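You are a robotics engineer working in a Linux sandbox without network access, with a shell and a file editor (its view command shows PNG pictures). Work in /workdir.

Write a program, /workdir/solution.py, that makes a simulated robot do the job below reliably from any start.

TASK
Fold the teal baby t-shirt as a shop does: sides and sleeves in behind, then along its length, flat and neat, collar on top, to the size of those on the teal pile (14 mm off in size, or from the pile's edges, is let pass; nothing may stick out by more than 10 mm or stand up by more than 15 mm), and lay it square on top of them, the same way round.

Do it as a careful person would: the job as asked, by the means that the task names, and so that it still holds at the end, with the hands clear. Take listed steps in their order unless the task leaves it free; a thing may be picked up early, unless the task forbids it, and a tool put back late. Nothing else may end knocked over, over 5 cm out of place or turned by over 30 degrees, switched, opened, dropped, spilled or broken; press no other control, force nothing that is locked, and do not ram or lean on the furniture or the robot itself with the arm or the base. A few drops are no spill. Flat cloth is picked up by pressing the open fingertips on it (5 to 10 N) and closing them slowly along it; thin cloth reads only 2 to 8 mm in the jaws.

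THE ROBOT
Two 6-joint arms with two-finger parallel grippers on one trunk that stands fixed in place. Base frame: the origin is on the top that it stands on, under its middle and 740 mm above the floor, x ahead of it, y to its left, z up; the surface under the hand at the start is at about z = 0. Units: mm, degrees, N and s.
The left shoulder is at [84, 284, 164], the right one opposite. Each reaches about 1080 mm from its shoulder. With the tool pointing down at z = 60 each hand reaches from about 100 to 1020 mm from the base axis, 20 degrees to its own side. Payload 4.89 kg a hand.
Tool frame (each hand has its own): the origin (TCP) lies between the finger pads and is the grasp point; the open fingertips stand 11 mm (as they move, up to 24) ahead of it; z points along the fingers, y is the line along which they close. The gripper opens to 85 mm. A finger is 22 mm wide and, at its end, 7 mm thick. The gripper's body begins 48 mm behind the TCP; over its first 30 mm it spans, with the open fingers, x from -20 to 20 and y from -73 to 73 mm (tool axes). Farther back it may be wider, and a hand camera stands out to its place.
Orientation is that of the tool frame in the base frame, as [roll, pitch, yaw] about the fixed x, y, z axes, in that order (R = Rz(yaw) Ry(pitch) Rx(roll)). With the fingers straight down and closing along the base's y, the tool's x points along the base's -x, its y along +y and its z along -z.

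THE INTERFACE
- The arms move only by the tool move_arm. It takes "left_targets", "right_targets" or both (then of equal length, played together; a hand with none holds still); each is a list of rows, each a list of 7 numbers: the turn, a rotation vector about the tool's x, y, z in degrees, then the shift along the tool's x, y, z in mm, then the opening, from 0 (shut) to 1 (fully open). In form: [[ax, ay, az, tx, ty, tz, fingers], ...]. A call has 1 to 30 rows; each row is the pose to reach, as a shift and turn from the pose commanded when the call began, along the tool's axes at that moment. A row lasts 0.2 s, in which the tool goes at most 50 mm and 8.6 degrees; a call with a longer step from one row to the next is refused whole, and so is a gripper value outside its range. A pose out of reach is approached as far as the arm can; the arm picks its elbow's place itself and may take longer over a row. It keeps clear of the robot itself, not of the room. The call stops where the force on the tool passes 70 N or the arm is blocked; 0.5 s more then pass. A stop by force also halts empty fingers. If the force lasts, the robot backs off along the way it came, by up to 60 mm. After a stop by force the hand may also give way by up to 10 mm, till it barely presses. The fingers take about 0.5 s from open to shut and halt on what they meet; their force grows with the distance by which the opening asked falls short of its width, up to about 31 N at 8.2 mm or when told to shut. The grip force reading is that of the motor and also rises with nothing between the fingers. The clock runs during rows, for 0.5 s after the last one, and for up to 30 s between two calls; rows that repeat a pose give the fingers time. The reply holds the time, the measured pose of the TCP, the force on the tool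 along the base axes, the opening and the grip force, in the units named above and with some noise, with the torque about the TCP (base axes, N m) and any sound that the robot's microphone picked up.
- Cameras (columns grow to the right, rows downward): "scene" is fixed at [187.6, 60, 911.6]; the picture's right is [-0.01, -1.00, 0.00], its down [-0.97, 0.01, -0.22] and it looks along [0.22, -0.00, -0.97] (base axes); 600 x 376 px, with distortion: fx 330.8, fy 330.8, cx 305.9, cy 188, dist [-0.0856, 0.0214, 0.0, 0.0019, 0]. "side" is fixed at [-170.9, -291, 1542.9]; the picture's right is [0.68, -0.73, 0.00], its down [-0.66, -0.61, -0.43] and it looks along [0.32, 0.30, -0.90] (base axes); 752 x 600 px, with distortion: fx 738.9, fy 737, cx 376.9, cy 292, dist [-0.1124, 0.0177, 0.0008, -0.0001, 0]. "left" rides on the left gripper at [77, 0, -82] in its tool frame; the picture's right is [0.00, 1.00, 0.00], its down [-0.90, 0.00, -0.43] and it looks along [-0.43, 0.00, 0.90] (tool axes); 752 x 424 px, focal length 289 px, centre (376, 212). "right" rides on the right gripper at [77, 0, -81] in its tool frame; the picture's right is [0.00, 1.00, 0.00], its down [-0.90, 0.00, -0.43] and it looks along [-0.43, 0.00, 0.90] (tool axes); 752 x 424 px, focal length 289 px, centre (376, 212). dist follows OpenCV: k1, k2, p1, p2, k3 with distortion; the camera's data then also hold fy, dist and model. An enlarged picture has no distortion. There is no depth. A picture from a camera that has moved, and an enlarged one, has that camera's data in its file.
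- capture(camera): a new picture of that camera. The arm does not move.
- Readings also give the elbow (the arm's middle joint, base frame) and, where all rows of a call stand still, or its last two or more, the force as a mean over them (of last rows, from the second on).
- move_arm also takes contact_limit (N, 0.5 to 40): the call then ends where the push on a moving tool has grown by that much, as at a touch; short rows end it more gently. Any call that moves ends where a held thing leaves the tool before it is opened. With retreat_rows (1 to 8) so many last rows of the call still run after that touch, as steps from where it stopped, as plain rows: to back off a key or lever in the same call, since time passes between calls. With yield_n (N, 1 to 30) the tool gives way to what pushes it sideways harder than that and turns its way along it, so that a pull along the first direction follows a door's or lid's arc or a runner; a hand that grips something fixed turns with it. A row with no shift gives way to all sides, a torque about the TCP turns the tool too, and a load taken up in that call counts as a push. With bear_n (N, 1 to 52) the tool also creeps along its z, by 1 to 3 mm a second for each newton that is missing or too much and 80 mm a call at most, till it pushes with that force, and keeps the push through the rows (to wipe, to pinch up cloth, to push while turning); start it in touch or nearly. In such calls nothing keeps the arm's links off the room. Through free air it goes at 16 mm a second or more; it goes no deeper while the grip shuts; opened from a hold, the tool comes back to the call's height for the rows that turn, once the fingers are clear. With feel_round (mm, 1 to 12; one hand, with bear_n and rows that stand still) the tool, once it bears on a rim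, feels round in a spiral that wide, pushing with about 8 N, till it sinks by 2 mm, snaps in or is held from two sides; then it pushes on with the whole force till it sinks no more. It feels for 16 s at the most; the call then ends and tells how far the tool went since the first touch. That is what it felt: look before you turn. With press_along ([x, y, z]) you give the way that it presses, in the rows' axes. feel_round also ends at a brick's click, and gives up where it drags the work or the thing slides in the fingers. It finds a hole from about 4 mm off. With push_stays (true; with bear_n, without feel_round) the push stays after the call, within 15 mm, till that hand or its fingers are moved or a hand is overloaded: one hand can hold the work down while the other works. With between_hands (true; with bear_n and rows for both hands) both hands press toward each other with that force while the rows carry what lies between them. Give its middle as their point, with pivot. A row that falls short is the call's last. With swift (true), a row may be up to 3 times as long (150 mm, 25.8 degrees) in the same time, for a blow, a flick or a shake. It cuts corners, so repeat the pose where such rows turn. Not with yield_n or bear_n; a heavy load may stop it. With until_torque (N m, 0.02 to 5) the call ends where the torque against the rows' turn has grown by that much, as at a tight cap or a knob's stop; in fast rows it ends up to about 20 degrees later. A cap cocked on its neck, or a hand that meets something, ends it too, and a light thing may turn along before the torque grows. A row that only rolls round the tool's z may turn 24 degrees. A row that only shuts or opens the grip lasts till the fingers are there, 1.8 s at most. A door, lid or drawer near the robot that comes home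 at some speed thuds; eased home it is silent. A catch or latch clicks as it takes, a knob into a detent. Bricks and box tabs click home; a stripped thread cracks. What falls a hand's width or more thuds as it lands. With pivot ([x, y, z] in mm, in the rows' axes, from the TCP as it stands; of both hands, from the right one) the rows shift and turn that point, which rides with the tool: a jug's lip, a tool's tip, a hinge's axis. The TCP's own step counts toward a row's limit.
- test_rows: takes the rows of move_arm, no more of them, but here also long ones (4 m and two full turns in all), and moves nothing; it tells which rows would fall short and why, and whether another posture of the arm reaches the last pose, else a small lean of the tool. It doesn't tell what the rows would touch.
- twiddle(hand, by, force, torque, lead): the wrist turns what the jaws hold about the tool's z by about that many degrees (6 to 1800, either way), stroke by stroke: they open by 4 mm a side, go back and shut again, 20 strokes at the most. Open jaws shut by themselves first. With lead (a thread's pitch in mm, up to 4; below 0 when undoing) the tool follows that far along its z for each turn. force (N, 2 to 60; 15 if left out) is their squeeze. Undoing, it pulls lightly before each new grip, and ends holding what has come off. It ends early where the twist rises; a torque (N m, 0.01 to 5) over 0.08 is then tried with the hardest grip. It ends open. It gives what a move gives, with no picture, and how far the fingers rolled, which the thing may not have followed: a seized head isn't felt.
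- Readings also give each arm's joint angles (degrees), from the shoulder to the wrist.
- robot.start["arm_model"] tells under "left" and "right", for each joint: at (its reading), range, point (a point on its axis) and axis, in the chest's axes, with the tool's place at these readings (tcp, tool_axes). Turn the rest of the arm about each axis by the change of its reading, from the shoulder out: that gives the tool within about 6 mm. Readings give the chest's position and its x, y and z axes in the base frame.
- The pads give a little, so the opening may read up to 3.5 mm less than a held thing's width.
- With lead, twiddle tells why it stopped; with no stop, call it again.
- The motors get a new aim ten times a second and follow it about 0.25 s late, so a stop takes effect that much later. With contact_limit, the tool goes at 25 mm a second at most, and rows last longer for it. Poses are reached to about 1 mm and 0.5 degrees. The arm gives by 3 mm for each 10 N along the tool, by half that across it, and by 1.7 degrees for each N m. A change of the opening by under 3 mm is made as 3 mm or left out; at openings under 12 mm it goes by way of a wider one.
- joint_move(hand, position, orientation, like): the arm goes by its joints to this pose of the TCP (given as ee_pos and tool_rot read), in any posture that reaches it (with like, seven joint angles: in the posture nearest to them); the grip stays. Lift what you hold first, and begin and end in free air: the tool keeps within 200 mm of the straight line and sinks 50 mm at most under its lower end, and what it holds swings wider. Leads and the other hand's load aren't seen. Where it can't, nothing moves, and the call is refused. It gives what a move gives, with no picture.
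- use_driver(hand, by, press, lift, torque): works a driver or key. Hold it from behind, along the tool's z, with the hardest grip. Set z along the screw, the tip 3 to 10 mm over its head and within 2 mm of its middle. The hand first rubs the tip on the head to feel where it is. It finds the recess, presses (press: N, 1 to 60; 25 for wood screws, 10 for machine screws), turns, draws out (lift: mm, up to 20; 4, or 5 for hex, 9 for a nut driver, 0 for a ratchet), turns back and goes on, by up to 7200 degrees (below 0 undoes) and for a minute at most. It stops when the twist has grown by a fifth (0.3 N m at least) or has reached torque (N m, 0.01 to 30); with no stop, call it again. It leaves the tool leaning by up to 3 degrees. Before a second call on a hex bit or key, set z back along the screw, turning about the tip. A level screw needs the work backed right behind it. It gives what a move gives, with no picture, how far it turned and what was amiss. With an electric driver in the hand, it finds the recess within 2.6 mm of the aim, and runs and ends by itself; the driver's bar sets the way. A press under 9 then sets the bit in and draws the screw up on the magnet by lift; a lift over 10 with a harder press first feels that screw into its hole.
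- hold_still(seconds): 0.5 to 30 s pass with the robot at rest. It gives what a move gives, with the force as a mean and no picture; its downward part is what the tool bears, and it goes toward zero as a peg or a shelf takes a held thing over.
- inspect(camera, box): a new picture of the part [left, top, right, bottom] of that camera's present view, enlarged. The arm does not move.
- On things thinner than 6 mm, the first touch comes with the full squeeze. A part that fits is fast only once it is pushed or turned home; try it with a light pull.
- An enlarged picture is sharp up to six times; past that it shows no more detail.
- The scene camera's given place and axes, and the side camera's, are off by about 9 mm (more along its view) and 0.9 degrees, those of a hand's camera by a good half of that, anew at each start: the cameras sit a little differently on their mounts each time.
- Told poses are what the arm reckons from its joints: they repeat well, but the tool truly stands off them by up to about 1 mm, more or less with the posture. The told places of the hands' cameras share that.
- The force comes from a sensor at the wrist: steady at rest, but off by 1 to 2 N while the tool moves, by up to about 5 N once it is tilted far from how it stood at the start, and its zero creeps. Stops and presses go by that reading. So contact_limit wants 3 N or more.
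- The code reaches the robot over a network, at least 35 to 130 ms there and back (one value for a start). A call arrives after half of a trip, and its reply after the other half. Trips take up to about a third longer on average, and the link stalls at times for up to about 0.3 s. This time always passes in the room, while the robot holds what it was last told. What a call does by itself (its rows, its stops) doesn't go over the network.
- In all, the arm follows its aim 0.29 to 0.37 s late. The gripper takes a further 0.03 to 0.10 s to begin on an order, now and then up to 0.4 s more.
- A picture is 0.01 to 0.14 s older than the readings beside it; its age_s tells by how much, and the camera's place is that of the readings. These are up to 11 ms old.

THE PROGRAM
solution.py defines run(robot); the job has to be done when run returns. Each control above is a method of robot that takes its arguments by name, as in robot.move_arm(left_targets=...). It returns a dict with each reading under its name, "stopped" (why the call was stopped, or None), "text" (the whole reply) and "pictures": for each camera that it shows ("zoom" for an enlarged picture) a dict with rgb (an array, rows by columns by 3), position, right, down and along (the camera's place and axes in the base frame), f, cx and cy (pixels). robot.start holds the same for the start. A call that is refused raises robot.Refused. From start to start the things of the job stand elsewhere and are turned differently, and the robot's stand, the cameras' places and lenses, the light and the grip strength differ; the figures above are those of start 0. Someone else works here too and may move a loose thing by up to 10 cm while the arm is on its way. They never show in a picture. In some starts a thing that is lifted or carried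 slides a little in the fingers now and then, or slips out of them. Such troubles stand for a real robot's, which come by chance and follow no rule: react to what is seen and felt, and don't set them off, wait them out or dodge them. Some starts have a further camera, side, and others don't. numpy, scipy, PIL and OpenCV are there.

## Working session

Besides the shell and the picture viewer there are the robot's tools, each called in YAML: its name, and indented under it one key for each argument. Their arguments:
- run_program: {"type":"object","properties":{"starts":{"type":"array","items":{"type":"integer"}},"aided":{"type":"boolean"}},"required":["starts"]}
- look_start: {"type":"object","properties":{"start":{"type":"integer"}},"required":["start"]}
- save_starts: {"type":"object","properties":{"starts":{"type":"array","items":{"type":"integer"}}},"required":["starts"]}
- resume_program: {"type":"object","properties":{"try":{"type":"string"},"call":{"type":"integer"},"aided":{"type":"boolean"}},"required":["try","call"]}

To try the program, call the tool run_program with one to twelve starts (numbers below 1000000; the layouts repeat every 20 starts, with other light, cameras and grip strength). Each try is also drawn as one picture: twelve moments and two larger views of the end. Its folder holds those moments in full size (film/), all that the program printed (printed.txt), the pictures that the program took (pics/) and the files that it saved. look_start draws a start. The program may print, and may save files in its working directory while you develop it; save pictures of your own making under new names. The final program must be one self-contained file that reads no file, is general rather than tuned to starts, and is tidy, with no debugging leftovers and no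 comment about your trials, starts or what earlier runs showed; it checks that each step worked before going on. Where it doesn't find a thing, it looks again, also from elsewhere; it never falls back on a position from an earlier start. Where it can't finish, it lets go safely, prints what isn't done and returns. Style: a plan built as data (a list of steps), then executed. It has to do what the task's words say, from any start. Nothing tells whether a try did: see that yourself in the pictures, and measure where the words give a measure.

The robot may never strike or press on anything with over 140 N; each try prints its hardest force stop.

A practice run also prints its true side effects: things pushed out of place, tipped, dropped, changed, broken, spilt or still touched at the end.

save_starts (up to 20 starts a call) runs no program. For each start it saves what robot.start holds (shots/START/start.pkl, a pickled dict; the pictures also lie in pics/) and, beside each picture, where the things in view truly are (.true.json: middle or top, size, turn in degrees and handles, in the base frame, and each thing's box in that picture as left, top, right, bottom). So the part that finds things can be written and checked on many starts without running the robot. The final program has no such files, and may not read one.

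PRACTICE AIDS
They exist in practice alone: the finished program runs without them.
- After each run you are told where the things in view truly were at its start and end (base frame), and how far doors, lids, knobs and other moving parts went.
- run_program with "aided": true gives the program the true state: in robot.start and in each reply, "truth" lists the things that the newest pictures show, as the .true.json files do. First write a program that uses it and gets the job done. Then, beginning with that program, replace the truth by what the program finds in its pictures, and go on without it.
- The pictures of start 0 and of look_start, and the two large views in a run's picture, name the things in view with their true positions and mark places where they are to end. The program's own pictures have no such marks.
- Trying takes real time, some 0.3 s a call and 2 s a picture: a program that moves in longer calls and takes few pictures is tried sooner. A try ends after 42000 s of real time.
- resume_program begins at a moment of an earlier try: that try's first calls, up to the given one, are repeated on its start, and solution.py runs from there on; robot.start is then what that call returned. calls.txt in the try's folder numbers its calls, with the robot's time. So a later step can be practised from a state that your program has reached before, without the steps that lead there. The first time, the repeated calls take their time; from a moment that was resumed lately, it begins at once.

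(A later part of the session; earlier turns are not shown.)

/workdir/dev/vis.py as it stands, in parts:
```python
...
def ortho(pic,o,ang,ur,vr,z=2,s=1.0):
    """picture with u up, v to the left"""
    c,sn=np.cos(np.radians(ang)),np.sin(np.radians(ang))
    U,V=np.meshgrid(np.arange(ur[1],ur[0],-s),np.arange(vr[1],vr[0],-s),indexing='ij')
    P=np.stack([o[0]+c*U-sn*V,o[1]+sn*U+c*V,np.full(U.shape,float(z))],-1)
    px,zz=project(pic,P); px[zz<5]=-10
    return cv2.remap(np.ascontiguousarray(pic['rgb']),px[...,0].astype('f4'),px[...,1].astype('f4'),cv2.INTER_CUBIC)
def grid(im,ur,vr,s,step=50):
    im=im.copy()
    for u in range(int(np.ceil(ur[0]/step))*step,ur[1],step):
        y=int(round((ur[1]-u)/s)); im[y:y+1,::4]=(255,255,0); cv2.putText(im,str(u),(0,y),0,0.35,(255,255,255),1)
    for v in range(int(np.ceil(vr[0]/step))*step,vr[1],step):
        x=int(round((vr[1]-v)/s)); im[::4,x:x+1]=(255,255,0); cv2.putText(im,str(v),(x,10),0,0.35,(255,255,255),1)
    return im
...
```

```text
    TRUTH [{'name': 'teal baby t-shirt', 'centre': [375.0, 90.0, 4.0], 'corners': [[221.0, -65.0, 2.0], [494.0, -95.0, 2.0], [419.0, 297.0, 1.0], [184.0, 144.0, 6.0]], 'top_z': 23.0, 'own_corners': [[221.0, -65.0, 2.0], [186.0, 135.0, 9.0], [410.0, 300.0, 3.0], [494.0, -95.0, 2.0]], 'lies_open': 0.98, 'neck': [532.0, 124.0, 2.0]}]
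frame2 [199.75140619  68.31728043   0.        ] 9.05584043842103
[above] t=17.7 wall=376 stop=None
     l [496.8, -87.5, 26.3] cmd [495.6 -87.   28.1] [179.9, -0.2, 160.8] F [-0.2, -0.6, 1.5] w 25.0 g 0.5 q [37.7, 35.6, 0.0, 92.3, 127.7, 90.0, 18.5]
     r [227.4, -46.2, 26.6] cmd [226.9 -44.8  28.1] [179.8, 0.3, 9.1] F [-0.5, -0.6, 4.1] w 21.1 g 0.0 q [46.8, 7.6, 0.0, 136.1, 143.4, 90.0, -142.3]
[pinch] t=19.8 wall=452 stop=None
     l [499.8, -76.9, 25.9] cmd [499.6 -75.7  28.1] [-179.7, -0.1, 160.7] F [-0.9, -2.2, 6.6] w 1.6 g 9.3 q [36.7, 34.9, 0.0, 93.7, 128.6, 89.7, 17.4]
     r [226.1, -34.7, 26.5] cmd [225.  -33.   28.1] [179.8, 0.1, 9.2] F [1.0, -2.2, 6.4] w 2.9 g 20.1 q [48.1, 8.8, 0.0, 134.6, 143.3, 90.0, -141.1]
[arc] t=22.5 wall=552 stop=None
     l [464.9, 140.8, 38.3] cmd [465.2 140.6  40.2] [-167.0, -6.9, -143.2] F [0.4, -0.1, -0.5] w 1.6 g 9.4 q [11.7, 13.3, 0.0, 130.1, 148.8, 76.3, 49.9]
     r [216.5, 15.0, 30.1] cmd [217.4  14.6  32.2] [164.8, 0.1, 9.1] F [0.0, -1.0, 2.8] w 2.9 g 20.4 q [58.6, 18.2, 0.0, 118.1, 124.6, 99.7, -129.5]
[release] t=24.5 wall=618 stop=None
     l [456.0, 194.4, 107.9] cmd [456.7 193.7 109.8] [-179.9, 0.3, -142.5] F [0.1, 0.6, -0.7] w 28.2 g 0.1 q [12.7, 3.2, 0.0, 124.3, 127.8, 90.2, 50.2]
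     r [208.2, 67.7, 99.2] cmd [209.   67.8 101.8] [179.8, 0.0, 9.2] F [0.2, -0.1, -0.2] w 28.5 g 0.0 q [57.9, 11.2, 0.0, 116.5, 127.5, 90.2, -131.2]
[away] t=27.5 wall=628 stop=None
     l [418.6, 344.2, 168.7] cmd [419.8 344.4 170. ] [-179.7, -0.1, -82.6] F [0.6, 0.4, 0.2] w 85.1 g 0.0 q [-9.6, -16.0, 0.0, 130.5, 114.8, 89.9, 87.8]
     r [376.1, 56.4, 146.9] cmd [376.   56.5 150. ] [179.9, -20.2, -82.5] F [-1.0, -0.3, 0.6] w 85.1 g 0.1 q [49.2, 23.1, 0.0, 90.5, 99.7, 104.8, -46.4]
    TRUTH [{'name': 'teal baby t-shirt', 'centre': [368.0, 119.0, 7.0], 'corners': [[199.0, 33.0, 2.0], [549.0, 71.0, 2.0], [426.0, 297.0, 1.0], [185.0, 152.0, 6.0]], 'top_z': 29.0, 'own_corners': [[203.0, 36.0, 21.0], [188.0, 143.0, 8.0], [417.0, 300.0, 3.0], [462.0, 136.0, 14.0]], 'lies_open': 0.67, 'neck': [528.0, 115.0, 2.0]}]
1798524005.6425774

start 155: the program ran to its end; ended at 28 s after 18 calls; force stops 0; side effects: none; picture: runs/005_start155/film.png
truly, at the start (base frame, mm): teal baby t-shirt middle [382.0, 107.0, 2.0], its own corners (two of the hem, then the upper outer ends) [[218.0, -49.0, 2.0], [184.0, 218.0, 5.0], [443.0, 326.0, 3.0], [495.0, -89.0, 3.0]], the middle of its top edge [541.0, 127.0, 2.0], 100% lying open; parcel tape middle [667.0, 460.0, 24.0], turned -86.0 degrees; twine ball middle [650.0, -122.0, 597.0], turned -95.0 degrees; twine ball middle [648.0, -214.0, 597.0], turned -92.0 degrees; twine ball middle [648.0, -24.0, 597.0], turned -87.0 degrees; ribbon spool middle [664.0, 213.0, 573.0], turned -100.0 degrees; ribbon spool middle [661.0, 86.0, 573.0], turned -83.0 degrees; folded teal baby t-shirt middle [303.0, -371.0, 30.0], turned -113.0 degrees; folded teal baby t-shirt middle [300.0, -371.0, 10.0], turned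 -116.0 degrees; parcel middle [662.0, -490.0, 50.0], turned -86.0 degrees
truly, at the end (base frame, mm): teal baby t-shirt middle [377.0, 103.0, 8.0], its own corners (two of the hem, then the upper outer ends) [[206.0, 73.0, 15.0], [203.0, 126.0, 12.0], [456.0, 67.0, 13.0], [450.0, 148.0, 17.0]], the middle of its top edge [534.0, 116.0, 2.0], 51% lying open; parcel tape middle [667.0, 460.0, 24.0], turned -86.0 degrees; folded teal baby t-shirt middle [300.0, -371.0, 10.0], turned -116.0 degrees
 -92.0, 2.0]], 'lies_open': 0.76, 'neck': [535.0, 124.0, 2.0]}]
    TRUTH [{'name': 'teal baby t-shirt', 'centre': [381.0, 77.0, 5.0], 'corners': [[218.0, -51.0, 2.0], [488.0, -92.0, 2.0], [522.0, 190.0, 11.0], [189.0, 135.0, 8.0]], 'top_z': 31.0, 'own_corners': [[218.0, -51.0, 2.0], [204.0, 102.0, 12.0], [459.0, 71.0, 13.0], [488.0, -92.0, 2.0]], 'lies_open': 0.76, 'neck': [535.0, 124.0, 2.0]}]
frame2 [202.26720717  83.08012243   0.        ] 6.692412069931111
[above] t=17.2 wall=349 stop=None
     l [489.3, -92.1, 25.9] cmd [488.5 -91.7  28.1] [179.7, 0.1, 158.4] F [0.2, 0.0, 1.7] w 24.4 g 0.0 q [38.6, 35.5, 0.0, 92.7, 128.2, 90.3, 16.9]
     r [225.9, -39.5, 27.5] cmd [225.7 -39.   28.1] [179.7, -0.2, 6.7] F [0.0, -0.2, 0.9] w 24.0 g 0.1 q [47.8, 8.2, 0.0, 135.3, 143.4, 90.4, -138.9]
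[pinch] t=19.4 wall=424 stop=None
     l [494.1, -81.5, 26.0] cmd [493.  -80.6  28.1] [-179.7, 0.3, 158.4] F [-1.9, -0.5, 7.5] w 2.9 g 5.5 q [37.4, 34.8, 0.0, 94.1, 129.3, 89.8, 15.8]
     r [224.9, -28.6, 26.3] cmd [224.3 -27.1  28.1] [179.5, -0.1, 6.7] F [0.9, -1.9, 5.5] w 3.6 g 5.9 q [49.0, 9.5, 0.0, 133.7, 143.0, 90.4, -137.7]
[arc] t=22.1 wall=528 stop=None
     l [465.1, 151.5, 38.5] cmd [465.8 150.9  40.2] [-167.0, -7.0, -145.7] F [-0.1, -1.3, -0.6] w 2.9 g 4.3 q [10.1, 12.7, 0.0, 130.4, 147.4, 75.9, 45.7]
     r [216.6, 37.6, 30.1] cmd [216.8  36.7  32.2] [165.1, 0.0, 6.7] F [0.4, -0.4, 1.3] w 3.6 g 6.5 q [59.6, 20.5, 0.0, 114.6, 123.1, 99.0, -126.1]
[release] t=24.3 wall=599 stop=None
     l [458.8, 204.5, 108.9] cmd [459.6 204.3 109.8] [179.7, 0.1, -145.0] F [-0.4, 0.0, -0.1] w 27.6 g 0.0 q [11.4, 3.0, 0.0, 124.3, 127.1, 90.3, 46.4]
     r [210.3, 90.0, 99.7] cmd [210.5  90.1 101.8] [-180.0, -0.2, 6.6] F [0.1, -0.5, -0.3] w 27.6 g 0.1 q [59.1, 13.7, 0.0, 113.2, 127.1, 90.2, -127.6]
[away] t=27.5 wall=612 stop=None
     l [420.3, 343.6, 169.5] cmd [420.5 343.7 170. ] [-179.8, 0.1, -83.0] F [-0.6, 0.3, -0.1] w 85.2 g 0.0 q [-9.3, -15.6, 0.0, 130.1, 114.6, 90.1, 87.7]
     r [375.8, 56.6, 148.2] cmd [375.9  56.  150. ] [-179.9, -19.9, -82.8] F [0.8, -0.1, -0.5] w 85.2 g 0.0 q [49.2, 22.9, 0.0, 90.7, 100.0, 104.7, -46.2]
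    TRUTH [{'name': 'teal baby t-shirt', 'centre': [377.0, 103.0, 8.0], 'corners': [[202.0, 33.0, 12.0], [537.0, 45.0, 4.0], [524.0, 183.0, 10.0], [194.0, 160.0, 7.0]], 'top_z': 40.0, 'own_corners': [[206.0, 73.0, 15.0], [203.0, 126.0, 12.0], [456.0, 67.0, 13.0], [450.0, 148.0, 17.0]], 'lies_open': 0.51, 'neck': [534.0, 116.0, 2.0]}]
1798524027.670482

start 175: the program ran to its end; ended at 27 s after 18 calls; force stops 0; side effects: none; picture: runs/005_start175/film.png
truly, at the start (base frame, mm): teal baby t-shirt middle [382.0, 107.0, 2.0], its own corners (two of the hem, then the upper outer ends) [[218.0, -49.0, 2.0], [184.0, 218.0, 5.0], [443.0, 326.0, 3.0], [495.0, -89.0, 3.0]], the middle of its top edge [541.0, 127.0, 2.0], 100% lying open; parcel tape middle [667.0, 460.0, 24.0], turned -86.0 degrees; folded teal baby t-shirt middle [303.0, -371.0, 30.0], turned -113.0 degrees; folded teal baby t-shirt middle [300.0, -371.0, 10.0], turned -116.0 degrees; parcel middle [662.0, -490.0, 50.0], turned -86.0 degrees
truly, at the end (base frame, mm): teal baby t-shirt middle [375.0, 108.0, 5.0], its own corners (two of the hem, then the upper outer ends) [[205.0, 15.0, 13.0], [184.0, 202.0, 2.0], [407.0, 225.0, 22.0], [468.0, -76.0, 2.0]], the middle of its top edge [536.0, 126.0, 2.0], 89% lying open; parcel tape middle [667.0, 460.0, 24.0], turned -86.0 degrees; folded teal baby t-shirt middle [300.0, -371.0, 10.0], turned -116.0 degrees
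94.0, -86.0, 3.0]], 'lies_open': 0.98, 'neck': [537.0, 132.0, 2.0]}]
    TRUTH [{'name': 'teal baby t-shirt', 'centre': [378.0, 105.0, 4.0], 'corners': [[216.0, -46.0, 2.0], [494.0, -86.0, 3.0], [496.0, 240.0, 9.0], [185.0, 201.0, 2.0]], 'top_z': 31.0, 'own_corners': [[216.0, -46.0, 2.0], [185.0, 201.0, 2.0], [406.0, 226.0, 23.0], [494.0, -86.0, 3.0]], 'lies_open': 0.98, 'neck': [537.0, 132.0, 2.0]}]
frame2 [199.22234665  87.95338871   0.        ] 7.13911587601767
[above] t=17.2 wall=417 stop=None
     l [489.4, -77.2, 27.8] cmd [489.8 -77.2  28.1] [-180.0, -0.1, 159.0] F [-0.6, -0.4, 1.2] w 23.6 g 0.0 q [37.4, 34.1, 0.0, 94.8, 128.8, 90.0, 16.4]
     r [222.6, -26.1, 27.9] cmd [222.6 -26.   28.1] [179.9, 0.1, 7.2] F [0.4, -0.6, 0.4] w 23.6 g 0.1 q [49.2, 9.4, 0.0, 133.6, 142.8, 90.0, -138.0]
[pinch] t=19.4 wall=500 stop=None
     l [493.9, -67.5, 26.4] cmd [494.1 -66.   28.1] [-179.8, 0.1, 158.9] F [-0.5, -2.0, 6.0] w 0.0 g 0.9 q [36.4, 33.7, 0.0, 95.9, 129.7, 89.8, 15.3]
     r [221.7, -15.0, 26.5] cmd [221.1 -14.1  28.1] [-179.8, 0.0, 7.3] F [0.4, -2.3, 6.2] w 3.7 g 8.6 q [50.2, 10.7, 0.0, 132.4, 143.2, 89.8, -137.0]
[arc] t=22.1 wall=634 stop=None
     l [468.0, 146.8, 39.0] cmd [467.7 145.1  41. ] [179.6, 0.1, -144.6] F [-0.1, -0.3, 0.6] w 0.0 g 0.0 q [18.1, 15.3, 0.0, 122.9, 138.0, 90.3, 53.5]
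     r [215.6, 28.4, 30.9] cmd [215.9  27.6  33. ] [179.7, 0.2, 7.3] F [0.1, -0.4, 1.8] w 3.7 g 9.6 q [54.5, 14.6, 0.0, 125.8, 140.1, 90.1, -132.8]
[release] t=23.9 wall=683 stop=None
     l [464.4, 176.0, 106.8] cmd [463.9 174.9 109.3] [179.9, 0.1, -144.7] F [-0.4, -0.1, 0.2] w 33.5 g 0.1 q [14.8, 5.6, 0.0, 121.8, 127.4, 90.2, 50.1]
     r [212.0, 58.3, 98.9] cmd [212.1  57.3 101.3] [179.8, 0.1, 7.3] F [0.1, -0.6, 0.2] w 34.1 g 0.0 q [56.9, 10.2, 0.0, 117.7, 127.7, 90.1, -130.4]
[away] t=27.1 wall=691 stop=None
     l [421.4, 345.1, 168.2] cmd [420.5 343.7 170. ] [-179.9, 0.2, -83.1] F [-0.6, -0.5, -0.1] w 85.2 g 0.1 q [-9.4, -15.3, 0.0, 130.0, 114.8, 90.2, 87.4]
     r [375.1, 56.9, 147.6] cmd [375.9  56.  150. ] [-179.8, -20.2, -82.9] F [0.1, -0.3, 0.6] w 85.2 g 0.0 q [49.3, 23.1, 0.0, 90.5, 99.7, 104.9, -45.9]
    TRUTH [{'name': 'teal baby t-shirt', 'centre': [375.0, 108.0, 5.0], 'corners': [[464.0, -84.0, 3.0], [544.0, 174.0, 2.0], [184.0, 202.0, 2.0], [205.0, 15.0, 13.0]], 'top_z': 31.0, 'own_corners': [[205.0, 15.0, 13.0], [184.0, 202.0, 2.0], [407.0, 225.0, 22.0], [468.0, -76.0, 2.0]], 'lies_open': 0.89, 'neck': [536.0, 126.0, 2.0]}]
1798524106.330299

start 195: the program ran to its end; ended at 29 s after 18 calls; force stops 0; side effects: none; picture: runs/005_start195/film.png
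truly, at the start (base frame, mm): teal baby t-shirt middle [382.0, 107.0, 2.0], its own corners (two of the hem, then the upper outer ends) [[218.0, -49.0, 2.0], [184.0, 218.0, 5.0], [443.0, 326.0, 3.0], [495.0, -89.0, 3.0]], the middle of its top edge [541.0, 127.0, 2.0], 100% lying open; twine ball middle [650.0, -122.0, 597.0], turned -95.0 degrees; parcel tape middle [667.0, 460.0, 24.0], turned -86.0 degrees; twine ball middle [648.0, -214.0, 597.0], turned -92.0 degrees; twine ball middle [648.0, -24.0, 597.0], turned -87.0 degrees; ribbon spool middle [664.0, 213.0, 573.0], turned -100.0 degrees; ribbon spool middle [661.0, 86.0, 573.0], turned -83.0 degrees; folded teal baby t-shirt middle [303.0, -371.0, 30.0], turned -113.0 degrees; folded teal baby t-shirt middle [300.0, -371.0, 10.0], turned -116.0 degrees; parcel middle [662.0, -490.0, 50.0], turned -86.0 degrees
truly, at the end (base frame, mm): teal baby t-shirt middle [378.0, 83.0, 5.0], its own corners (two of the hem, then the upper outer ends) [[210.0, -14.0, 2.0], [192.0, 117.0, 18.0], [452.0, 63.0, 23.0], [468.0, -77.0, 2.0]], the middle of its top edge [536.0, 125.0, 2.0], 72% lying open; parcel tape middle [667.0, 460.0, 24.0], turned -86.0 degrees; folded teal baby t-shirt middle [300.0, -371.0, 10.0], turned -116.0 degrees; folded teal baby t-shirt middle [303.0, -371.0, 30.0], turned -113.0 degrees
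3.0, -84.0, 3.0]], 'lies_open': 0.78, 'neck': [537.0, 129.0, 2.0]}]
    TRUTH [{'name': 'teal baby t-shirt', 'centre': [382.0, 84.0, 4.0], 'corners': [[215.0, -44.0, 2.0], [493.0, -84.0, 3.0], [531.0, 190.0, 5.0], [190.0, 164.0, 8.0]], 'top_z': 25.0, 'own_corners': [[215.0, -44.0, 2.0], [194.0, 121.0, 18.0], [453.0, 67.0, 24.0], [493.0, -84.0, 3.0]], 'lies_open': 0.78, 'neck': [537.0, 129.0, 2.0]}]
frame2 [198.22234665  89.95338871   0.        ] 7.13911587601767
[above] t=18.2 wall=365 stop=None
     l [488.5, -75.6, 25.5] cmd [488.8 -75.2  28.1] [-179.8, 0.0, 158.9] F [0.0, -0.5, 1.6] w 23.6 g 0.2 q [37.3, 34.0, 0.0, 95.3, 129.4, 89.9, 16.2]
     r [221.5, -25.4, 26.7] cmd [221.6 -24.   28.1] [179.9, 0.3, 7.1] F [-0.3, -0.4, 2.9] w 23.6 g 0.1 q [49.3, 9.6, 0.0, 133.6, 142.9, 89.9, -137.8]
[pinch] t=20.4 wall=449 stop=None
     l [492.8, -66.1, 25.1] cmd [493.1 -64.   28.1] [-179.8, 0.0, 158.9] F [-1.0, -1.9, 6.4] w 0.0 g 34.6 q [36.4, 33.6, 0.0, 96.2, 129.9, 89.8, 15.3]
     r [220.5, -14.3, 26.5] cmd [220.1 -12.1  28.1] [179.8, 0.2, 7.1] F [0.9, -1.9, 6.9] w 2.5 g 9.8 q [50.5, 10.8, 0.0, 132.0, 142.5, 90.0, -136.6]
[arc] t=23.1 wall=547 stop=None
     l [465.3, 167.2, 42.1] cmd [464.4 165.4  43.4] [-133.6, -21.3, -153.7] F [-0.4, -0.8, -0.6] w 0.0 g 34.9 q [-10.0, 17.2, 0.0, 142.1, 156.1, 40.1, 24.1]
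     r [213.6, 42.5, 38.6] cmd [213.4  41.5  40.8] [150.1, -0.1, 7.1] F [1.4, 2.1, 0.9] w 2.1 g 8.9 q [63.7, 26.9, 0.0, 103.0, 104.2, 106.0, -119.7]
[release] t=25.5 wall=600 stop=None
     l [462.9, 186.1, 116.9] cmd [462.  184.5 119. ] [-162.3, -9.3, -145.9] F [0.3, 0.1, -0.1] w 34.0 g 0.0 q [2.6, -0.3, 0.0, 130.1, 133.4, 70.4, 38.9]
     r [209.8, 64.2, 109.7] cmd [210.6  63.9 111.8] [168.1, 0.0, 7.2] F [0.6, 0.7, 0.3] w 34.4 g 0.0 q [60.9, 14.7, 0.0, 108.0, 113.0, 97.0, -125.7]
[away] t=28.6 wall=609 stop=None
     l [421.4, 345.9, 168.6] cmd [420.5 343.7 170. ] [-179.8, 0.1, -82.9] F [0.1, 0.3, 0.4] w 85.1 g 0.0 q [-9.7, -15.5, 0.0, 130.1, 114.9, 90.0, 87.4]
     r [375.9, 56.7, 147.3] cmd [375.9  56.  150. ] [179.8, -20.0, -82.8] F [0.5, 1.5, 0.1] w 85.1 g 0.1 q [49.1, 23.1, 0.0, 90.5, 99.7, 104.6, -46.2]
    TRUTH [{'name': 'teal baby t-shirt', 'centre': [378.0, 83.0, 5.0], 'corners': [[210.0, -14.0, 2.0], [477.0, -72.0, 1.0], [530.0, 187.0, 6.0], [188.0, 161.0, 8.0]], 'top_z': 25.0, 'own_corners': [[210.0, -14.0, 2.0], [192.0, 117.0, 18.0], [452.0, 63.0, 23.0], [468.0, -77.0, 2.0]], 'lies_open': 0.72, 'neck': [536.0, 125.0, 2.0]}]
1798523988.3471243

start 215: the program ran to its end; ended at 28 s after 18 calls; force stops 0; side effects: none; picture: runs/005_start215/film.png
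truly, at the start (base frame, mm): teal baby t-shirt middle [382.0, 107.0, 2.0], its own corners (two of the hem, then the upper outer ends) [[218.0, -49.0, 2.0], [184.0, 218.0, 5.0], [443.0, 326.0, 3.0], [495.0, -89.0, 3.0]], the middle of its top edge [541.0, 127.0, 2.0], 100% lying open; twine ball middle [650.0, -122.0, 597.0], turned -95.0 degrees; twine ball middle [648.0, -214.0, 597.0], turned -92.0 degrees; parcel tape middle [667.0, 460.0, 24.0], turned -86.0 degrees; folded teal baby t-shirt middle [303.0, -371.0, 30.0], turned -113.0 degrees; folded teal baby t-shirt middle [300.0, -371.0, 10.0], turned -116.0 degrees; parcel middle [662.0, -490.0, 50.0], turned -86.0 degrees
truly, at the end (base frame, mm): teal baby t-shirt middle [370.0, 79.0, 6.0], its own corners (two of the hem, then the upper outer ends) [[190.0, 15.0, 2.0], [198.0, 126.0, 20.0], [445.0, 44.0, 10.0], [436.0, -96.0, 2.0]], the middle of its top edge [529.0, 96.0, 2.0], 71% lying open; parcel tape middle [667.0, 460.0, 24.0], turned -86.0 degrees; folded teal baby t-shirt middle [300.0, -371.0, 10.0], turned -116.0 degrees
.0]], 'lies_open': 0.74, 'neck': [535.0, 115.0, 2.0]}]
    TRUTH [{'name': 'teal baby t-shirt', 'centre': [380.0, 68.0, 5.0], 'corners': [[211.0, -49.0, 2.0], [485.0, -100.0, 2.0], [527.0, 177.0, 6.0], [191.0, 124.0, 10.0]], 'top_z': 25.0, 'own_corners': [[211.0, -49.0, 2.0], [199.0, 86.0, 17.0], [460.0, 47.0, 8.0], [485.0, -100.0, 2.0]], 'lies_open': 0.74, 'neck': [535.0, 115.0, 2.0]}]
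frame2 [199.7433268   85.52987515   0.        ] 4.783033931288651
[above] t=17.4 wall=449 stop=None
     l [485.7, -99.0, 26.4] cmd [484.5 -98.5  28.4] [-179.8, -0.1, 156.5] F [-0.6, 0.2, 3.0] w 19.7 g 0.0 q [39.0, 35.7, 0.0, 92.1, 127.7, 89.8, 15.5]
     r [214.3, -36.3, 26.8] cmd [214.9 -35.6  28.4] [179.8, 0.4, 4.7] F [0.0, -0.4, 2.9] w 20.0 g 0.0 q [49.1, 8.1, 0.0, 135.4, 143.1, 89.9, -135.6]
[pinch] t=19.6 wall=522 stop=None
     l [488.9, -89.9, 26.1] cmd [488.5 -89.3  28.4] [-179.9, -0.2, 156.5] F [-1.1, -1.1, 4.8] w 0.0 g 18.1 q [38.3, 35.3, 0.0, 93.0, 128.1, 89.8, 14.8]
     r [213.7, -26.7, 26.4] cmd [214.1 -25.7  28.4] [179.6, 0.1, 4.6] F [0.6, -1.6, 7.4] w 2.4 g 17.0 q [50.3, 9.2, 0.0, 134.1, 143.0, 90.2, -134.4]
[arc] t=22.3 wall=633 stop=None
     l [468.5, 152.5, 35.3] cmd [468.3 152.5  37.8] [-153.0, -13.5, -150.0] F [0.5, -0.2, 0.2] w 0.0 g 18.5 q [1.9, 14.2, 0.0, 135.5, 153.8, 60.3, 36.2]
     r [208.4, 44.1, 28.4] cmd [208.2  44.1  29.8] [150.2, -0.1, 4.8] F [-0.7, -0.6, 1.8] w 2.4 g 16.9 q [63.8, 27.9, 0.0, 103.1, 104.9, 104.9, -117.6]
[release] t=25.0 wall=697 stop=None
     l [464.0, 200.8, 107.6] cmd [464.3 200.3 109.8] [-179.8, 0.1, -146.9] F [-0.1, -0.4, -0.3] w 27.5 g 0.1 q [11.5, 3.8, 0.0, 123.8, 127.8, 90.0, 44.6]
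     r [203.3, 91.9, 100.6] cmd [204.2  91.9 101.8] [-179.9, -0.1, 4.8] F [-0.4, 0.0, -0.2] w 27.5 g 0.1 q [59.8, 13.6, 0.0, 113.2, 126.9, 90.0, -125.1]
[away] t=28.1 wall=708 stop=None
     l [419.9, 344.4, 167.5] cmd [420.5 343.7 170. ] [-179.7, -0.3, -82.9] F [-0.3, -0.2, 0.7] w 85.3 g 0.1 q [-9.7, -15.7, 0.0, 130.5, 115.0, 89.7, 87.4]
     r [376.1, 56.8, 147.6] cmd [375.9  56.  150. ] [179.9, -19.8, -82.8] F [-0.4, 0.2, -0.9] w 85.3 g 0.0 q [49.1, 23.0, 0.0, 90.6, 100.0, 104.6, -46.4]
    TRUTH [{'name': 'teal baby t-shirt', 'centre': [370.0, 79.0, 6.0], 'corners': [[431.0, -104.0, 2.0], [528.0, 164.0, 11.0], [197.0, 163.0, 9.0], [188.0, 15.0, 11.0]], 'top_z': 29.0, 'own_corners': [[190.0, 15.0, 2.0], [198.0, 126.0, 20.0], [445.0, 44.0, 10.0], [436.0, -96.0, 2.0]], 'lies_open': 0.71, 'neck': [529.0, 96.0, 2.0]}]
1798524125.4161348

start 235: the program ran to its end; ended at 30 s after 18 calls; force stops 0; side effects: none; picture: runs/005_start235/film.png
truly, at the start (base frame, mm): teal baby t-shirt middle [382.0, 107.0, 2.0], its own corners (two of the hem, then the upper outer ends) [[218.0, -49.0, 2.0], [184.0, 218.0, 5.0], [442.0, 326.0, 3.0], [495.0, -89.0, 3.0]], the middle of its top edge [541.0, 128.0, 2.0], 100% lying open; parcel tape middle [667.0, 460.0, 24.0], turned -86.0 degrees
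truly, at the end (base frame, mm): teal baby t-shirt middle [375.0, 79.0, 5.0], its own corners (two of the hem, then the upper outer ends) [[206.0, 21.0, 18.0], [192.0, 113.0, 17.0], [448.0, 49.0, 18.0], [468.0, -86.0, 2.0]], the middle of its top edge [531.0, 120.0, 2.0], 71% lying open; parcel tape middle [667.0, 460.0, 24.0], turned -86.0 degrees
-100.0, 2.0]], 'lies_open': 0.78, 'neck': [536.0, 110.0, 2.0]}]
    TRUTH [{'name': 'teal baby t-shirt', 'centre': [380.0, 68.0, 4.0], 'corners': [[215.0, -56.0, 2.0], [480.0, -109.0, 3.0], [546.0, 156.0, 2.0], [190.0, 151.0, 10.0]], 'top_z': 22.0, 'own_corners': [[215.0, -56.0, 2.0], [196.0, 107.0, 17.0], [450.0, 39.0, 21.0], [488.0, -100.0, 2.0]], 'lies_open': 0.78, 'neck': [536.0, 110.0, 2.0]}]
frame2 [200.48762186  78.21769958   0.        ] 6.171169457801037
[above] t=18.1 wall=415 stop=None
     l [482.2, -97.0, 26.5] cmd [483.1 -96.2  28.4] [179.8, -0.2, 157.7] F [-0.4, 1.1, 5.5] w 19.5 g 0.2 q [39.2, 35.4, 0.0, 92.6, 127.7, 90.1, 17.0]
     r [223.3, -42.9, 26.8] cmd [222.6 -42.1  28.4] [179.9, 0.2, 6.1] F [0.2, -0.4, 2.4] w 19.5 g 0.0 q [47.5, 7.7, 0.0, 136.0, 143.5, 90.0, -138.6]
[pinch] t=20.9 wall=534 stop=None
     l [485.7, -89.5, 26.2] cmd [486.9 -86.9  28.4] [180.0, -0.1, 157.6] F [-0.8, -2.1, 6.8] w 0.0 g 9.8 q [38.5, 35.0, 0.0, 93.5, 128.4, 90.0, 16.1]
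     r [222.9, -33.4, 26.5] cmd [221.5 -32.2  28.4] [179.6, 0.0, 6.1] F [0.6, -2.5, 8.2] w 3.1 g 23.9 q [48.7, 8.9, 0.0, 134.6, 143.2, 90.3, -137.4]
[arc] t=23.7 wall=678 stop=None
     l [460.3, 158.6, 32.3] cmd [460.6 156.4  34. ] [-123.2, -24.3, -158.6] F [1.6, -1.7, 2.7] w 0.0 g 9.8 q [-12.6, 23.6, 0.0, 143.4, 156.3, 30.5, 16.0]
     r [212.9, 37.3, 32.8] cmd [214.   37.4  34.8] [150.4, 0.0, 6.2] F [0.4, -1.1, 1.0] w 2.9 g 24.0 q [63.3, 26.8, 0.0, 104.2, 105.5, 105.5, -119.4]
[release] t=26.3 wall=737 stop=None
     l [458.2, 176.1, 110.6] cmd [458.6 174.6 112.4] [-158.9, -11.3, -147.4] F [-0.4, -0.3, 1.2] w 34.1 g 0.0 q [1.8, 0.3, 0.0, 131.7, 135.3, 66.4, 37.2]
     r [210.6, 59.7, 103.1] cmd [211.5  59.9 105.8] [168.2, 0.2, 6.2] F [0.1, -0.2, 0.2] w 34.1 g 0.1 q [60.4, 14.7, 0.0, 109.1, 114.1, 96.7, -125.2]
[away] t=29.7 wall=745 stop=None
     l [419.1, 346.0, 168.8] cmd [419.8 344.4 170. ] [179.8, 0.2, -82.6] F [0.6, -0.9, 0.4] w 85.3 g 0.0 q [-9.7, -15.6, 0.0, 130.0, 114.2, 90.2, 87.8]
     r [375.3, 56.3, 147.3] cmd [376.   56.5 150. ] [179.9, -19.9, -82.4] F [-0.2, -0.7, 0.1] w 85.3 g 0.1 q [49.2, 22.9, 0.0, 90.8, 100.1, 104.7, -46.6]
    TRUTH [{'name': 'teal baby t-shirt', 'centre': [375.0, 79.0, 5.0], 'corners': [[209.0, 0.0, 4.0], [476.0, -81.0, 1.0], [525.0, 180.0, 9.0], [186.0, 156.0, 10.0]], 'top_z': 27.0, 'own_corners': [[206.0, 21.0, 18.0], [192.0, 113.0, 17.0], [448.0, 49.0, 18.0], [468.0, -86.0, 2.0]], 'lies_open': 0.71, 'neck': [531.0, 120.0, 2.0]}]
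1798524122.4493673
```

```bash
cd /workdir; ls runs
```

```text
002_start0
004_start15
004_start35
004_start55
005_start115
005_start135
005_start15
005_start155
005_start175
005_start195
005_start215
005_start235
005_start35
005_start55
005_start75
005_start95
```

```bash
cd /workdir/dev; cat > sheet.py <<'E'
import sys,glob,pickle,re
from vis import *
def sheet(run,pat,o,ang,ur,vr,z,s,cols,out='/workdir/view/a.png'):
    ims=[]
    for d in sorted(glob.glob(f'/workdir/runs/{run}_start*'),key=lambda d:int(d.split('start')[1])):
        for f in sorted(glob.glob(d+'/my_*'+pat+'.pkl')):
            im=grid(ortho(pickle.load(open(f,'rb')),o,ang,ur,vr,z,s),ur,vr,s)
            cv2.putText(im,d.split('start')[1],(im.shape[1]-45,im.shape[0]-8),0,0.6,(255,0,0),2); ims.append(im)
    while len(ims)%cols: ims.append(ims[0]*0)
    cv2.imwrite(out,np.vstack([np.hstack(ims[i:i+cols]) for i in range(0,len(ims),cols)])[:,:,::-1])
E
python3 -c "
from sheet import *
sheet('005','end_right',(201,84.5),7.1,(-30,380),(-120,120),10,0.75,6)"
```

```text
(no output)
```

View /workdir/view/a.png

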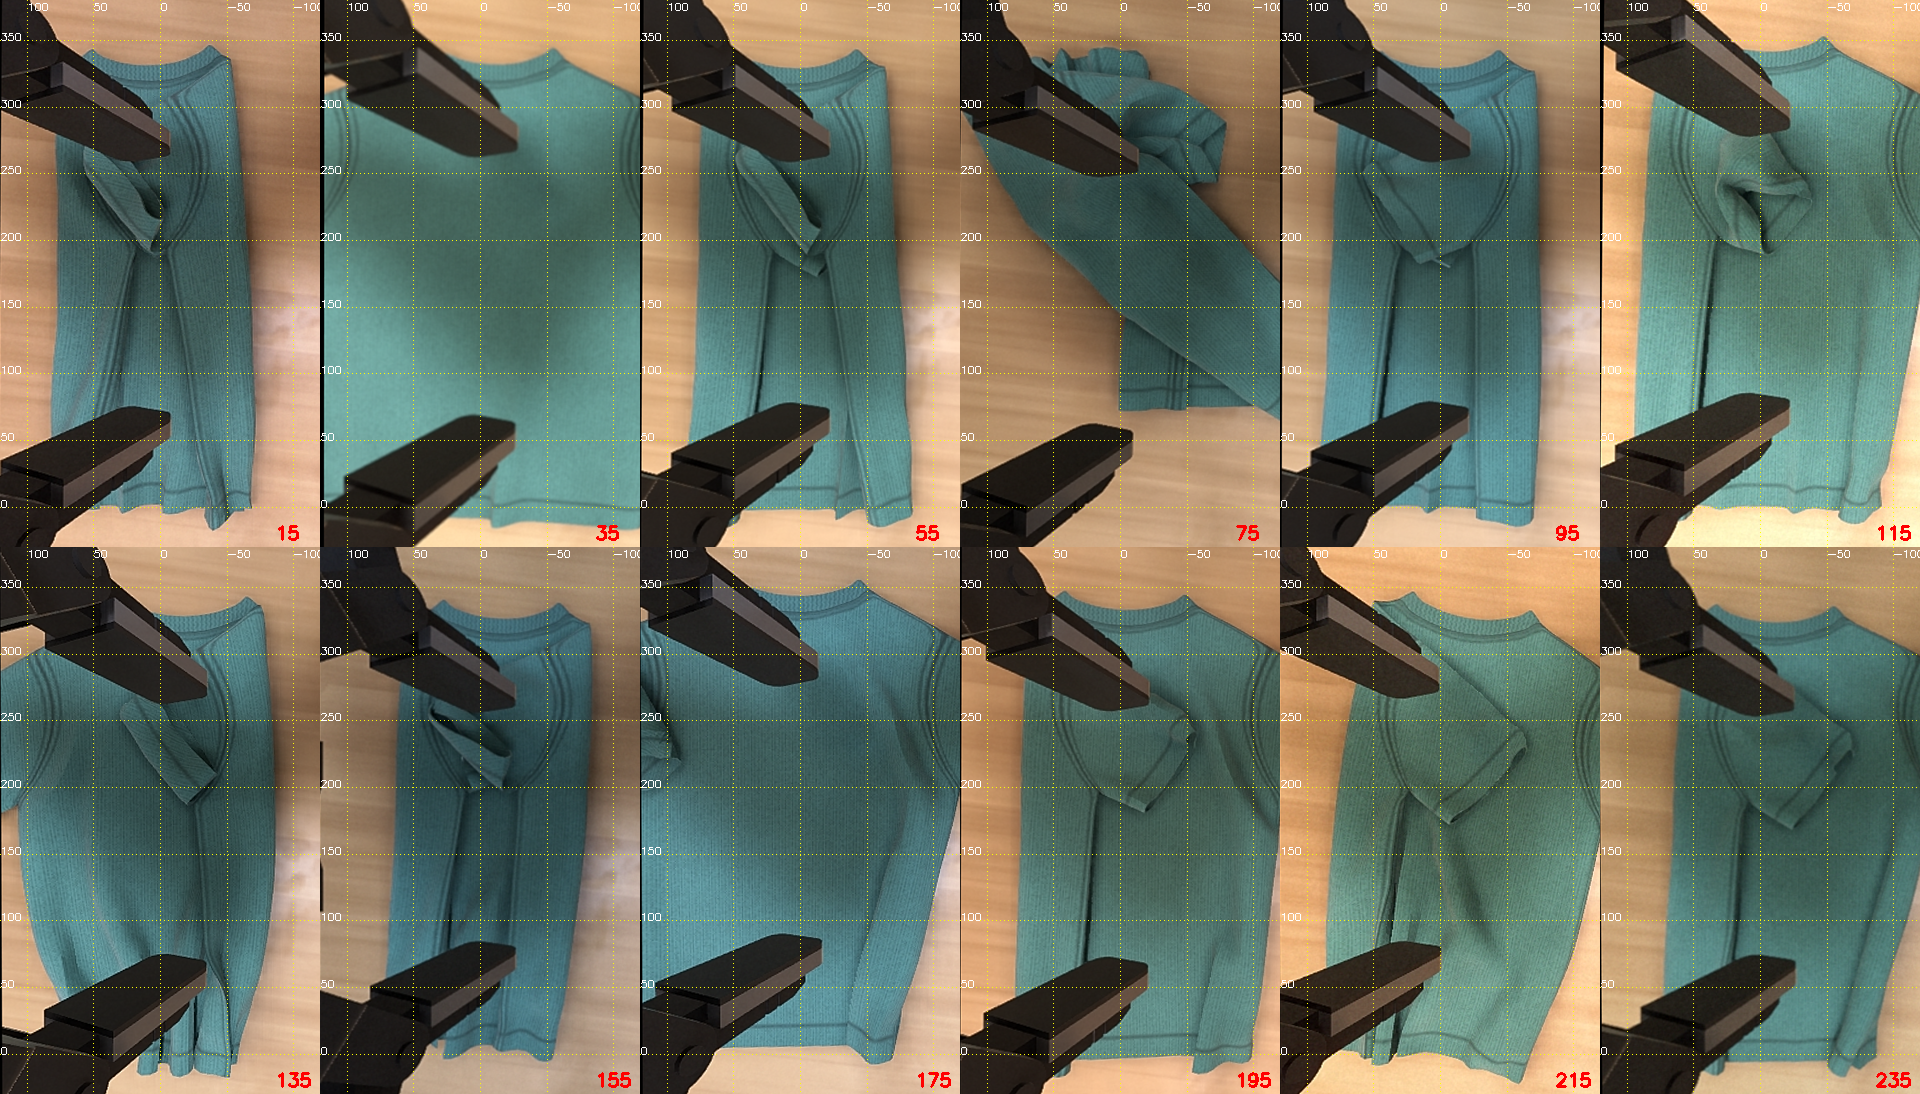

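```bash
cd /workdir; cat > dev/crops.py <<'E'
import cv2,numpy as np,glob,sys
def crops(run,starts,pats,box,size,out='/workdir/view/a.png'):
    rows=[]
    for s in starts:
        r=[]
        for p in pats:
            f=glob.glob(f'/workdir/runs/{run}_start{s}/my_*{p}.png')
            if f:
                x,y,w,h=box; im=cv2.resize(cv2.imread(sorted(f)[0])[y:y+h,x:x+w],size,interpolation=cv2.INTER_CUBIC)
            else: im=np.zeros((size[1],size[0],3),np.uint8)
            cv2.putText(im,f'{s} {p}',(3,14),0,0.5,(0,255,255),1); r.append(im)
        rows.append(np.vstack(r))
    cv2.imwrite(out,np.hstack(rows))
E
cd dev; python3 -c "
from crops import *
crops('005',[95,75,155,55,15,235],['Ldown_left','Ldown_right','Rdown_left','Rdown_right'],(286,120,180,180),(300,300))"; for s in 95 75 155 55 15 235 195 215; do echo $s $(grep -A2 -E "^\[(pinch|arc)" ../runs/005_start$s/printed.txt | grep -oE " w [0-9.]+" ); done
```

```text
95 w 1.5 w 0.0 w 1.5 w 0.0 w 1.5 w 0.0 w 1.5 w 0.0
75 w 2.4 w 2.0 w 2.0 w 2.0 w 4.0 w 0.0 w 3.6 w 0.0
155 w 1.9 w 1.9 w 1.6 w 1.9 w 2.9 w 3.6 w 2.9 w 3.6
55 w 4.4 w 4.8 w 4.0 w 4.4 w 4.8 w 4.8 w 4.4 w 4.8
15 w 1.4 w 2.5 w 1.1 w 2.2 w 1.1 w 2.5 w 1.1 w 2.5
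235 w 3.1 w 3.9 w 2.3 w 3.6 w 0.0 w 3.1 w 0.0 w 2.9
195 w 2.1 w 4.0 w 1.1 w 4.0 w 0.0 w 2.5 w 0.0 w 2.1
215 w 3.2 w 5.1 w 2.7 w 4.9 w 0.0 w 2.4 w 0.0 w 2.4
```

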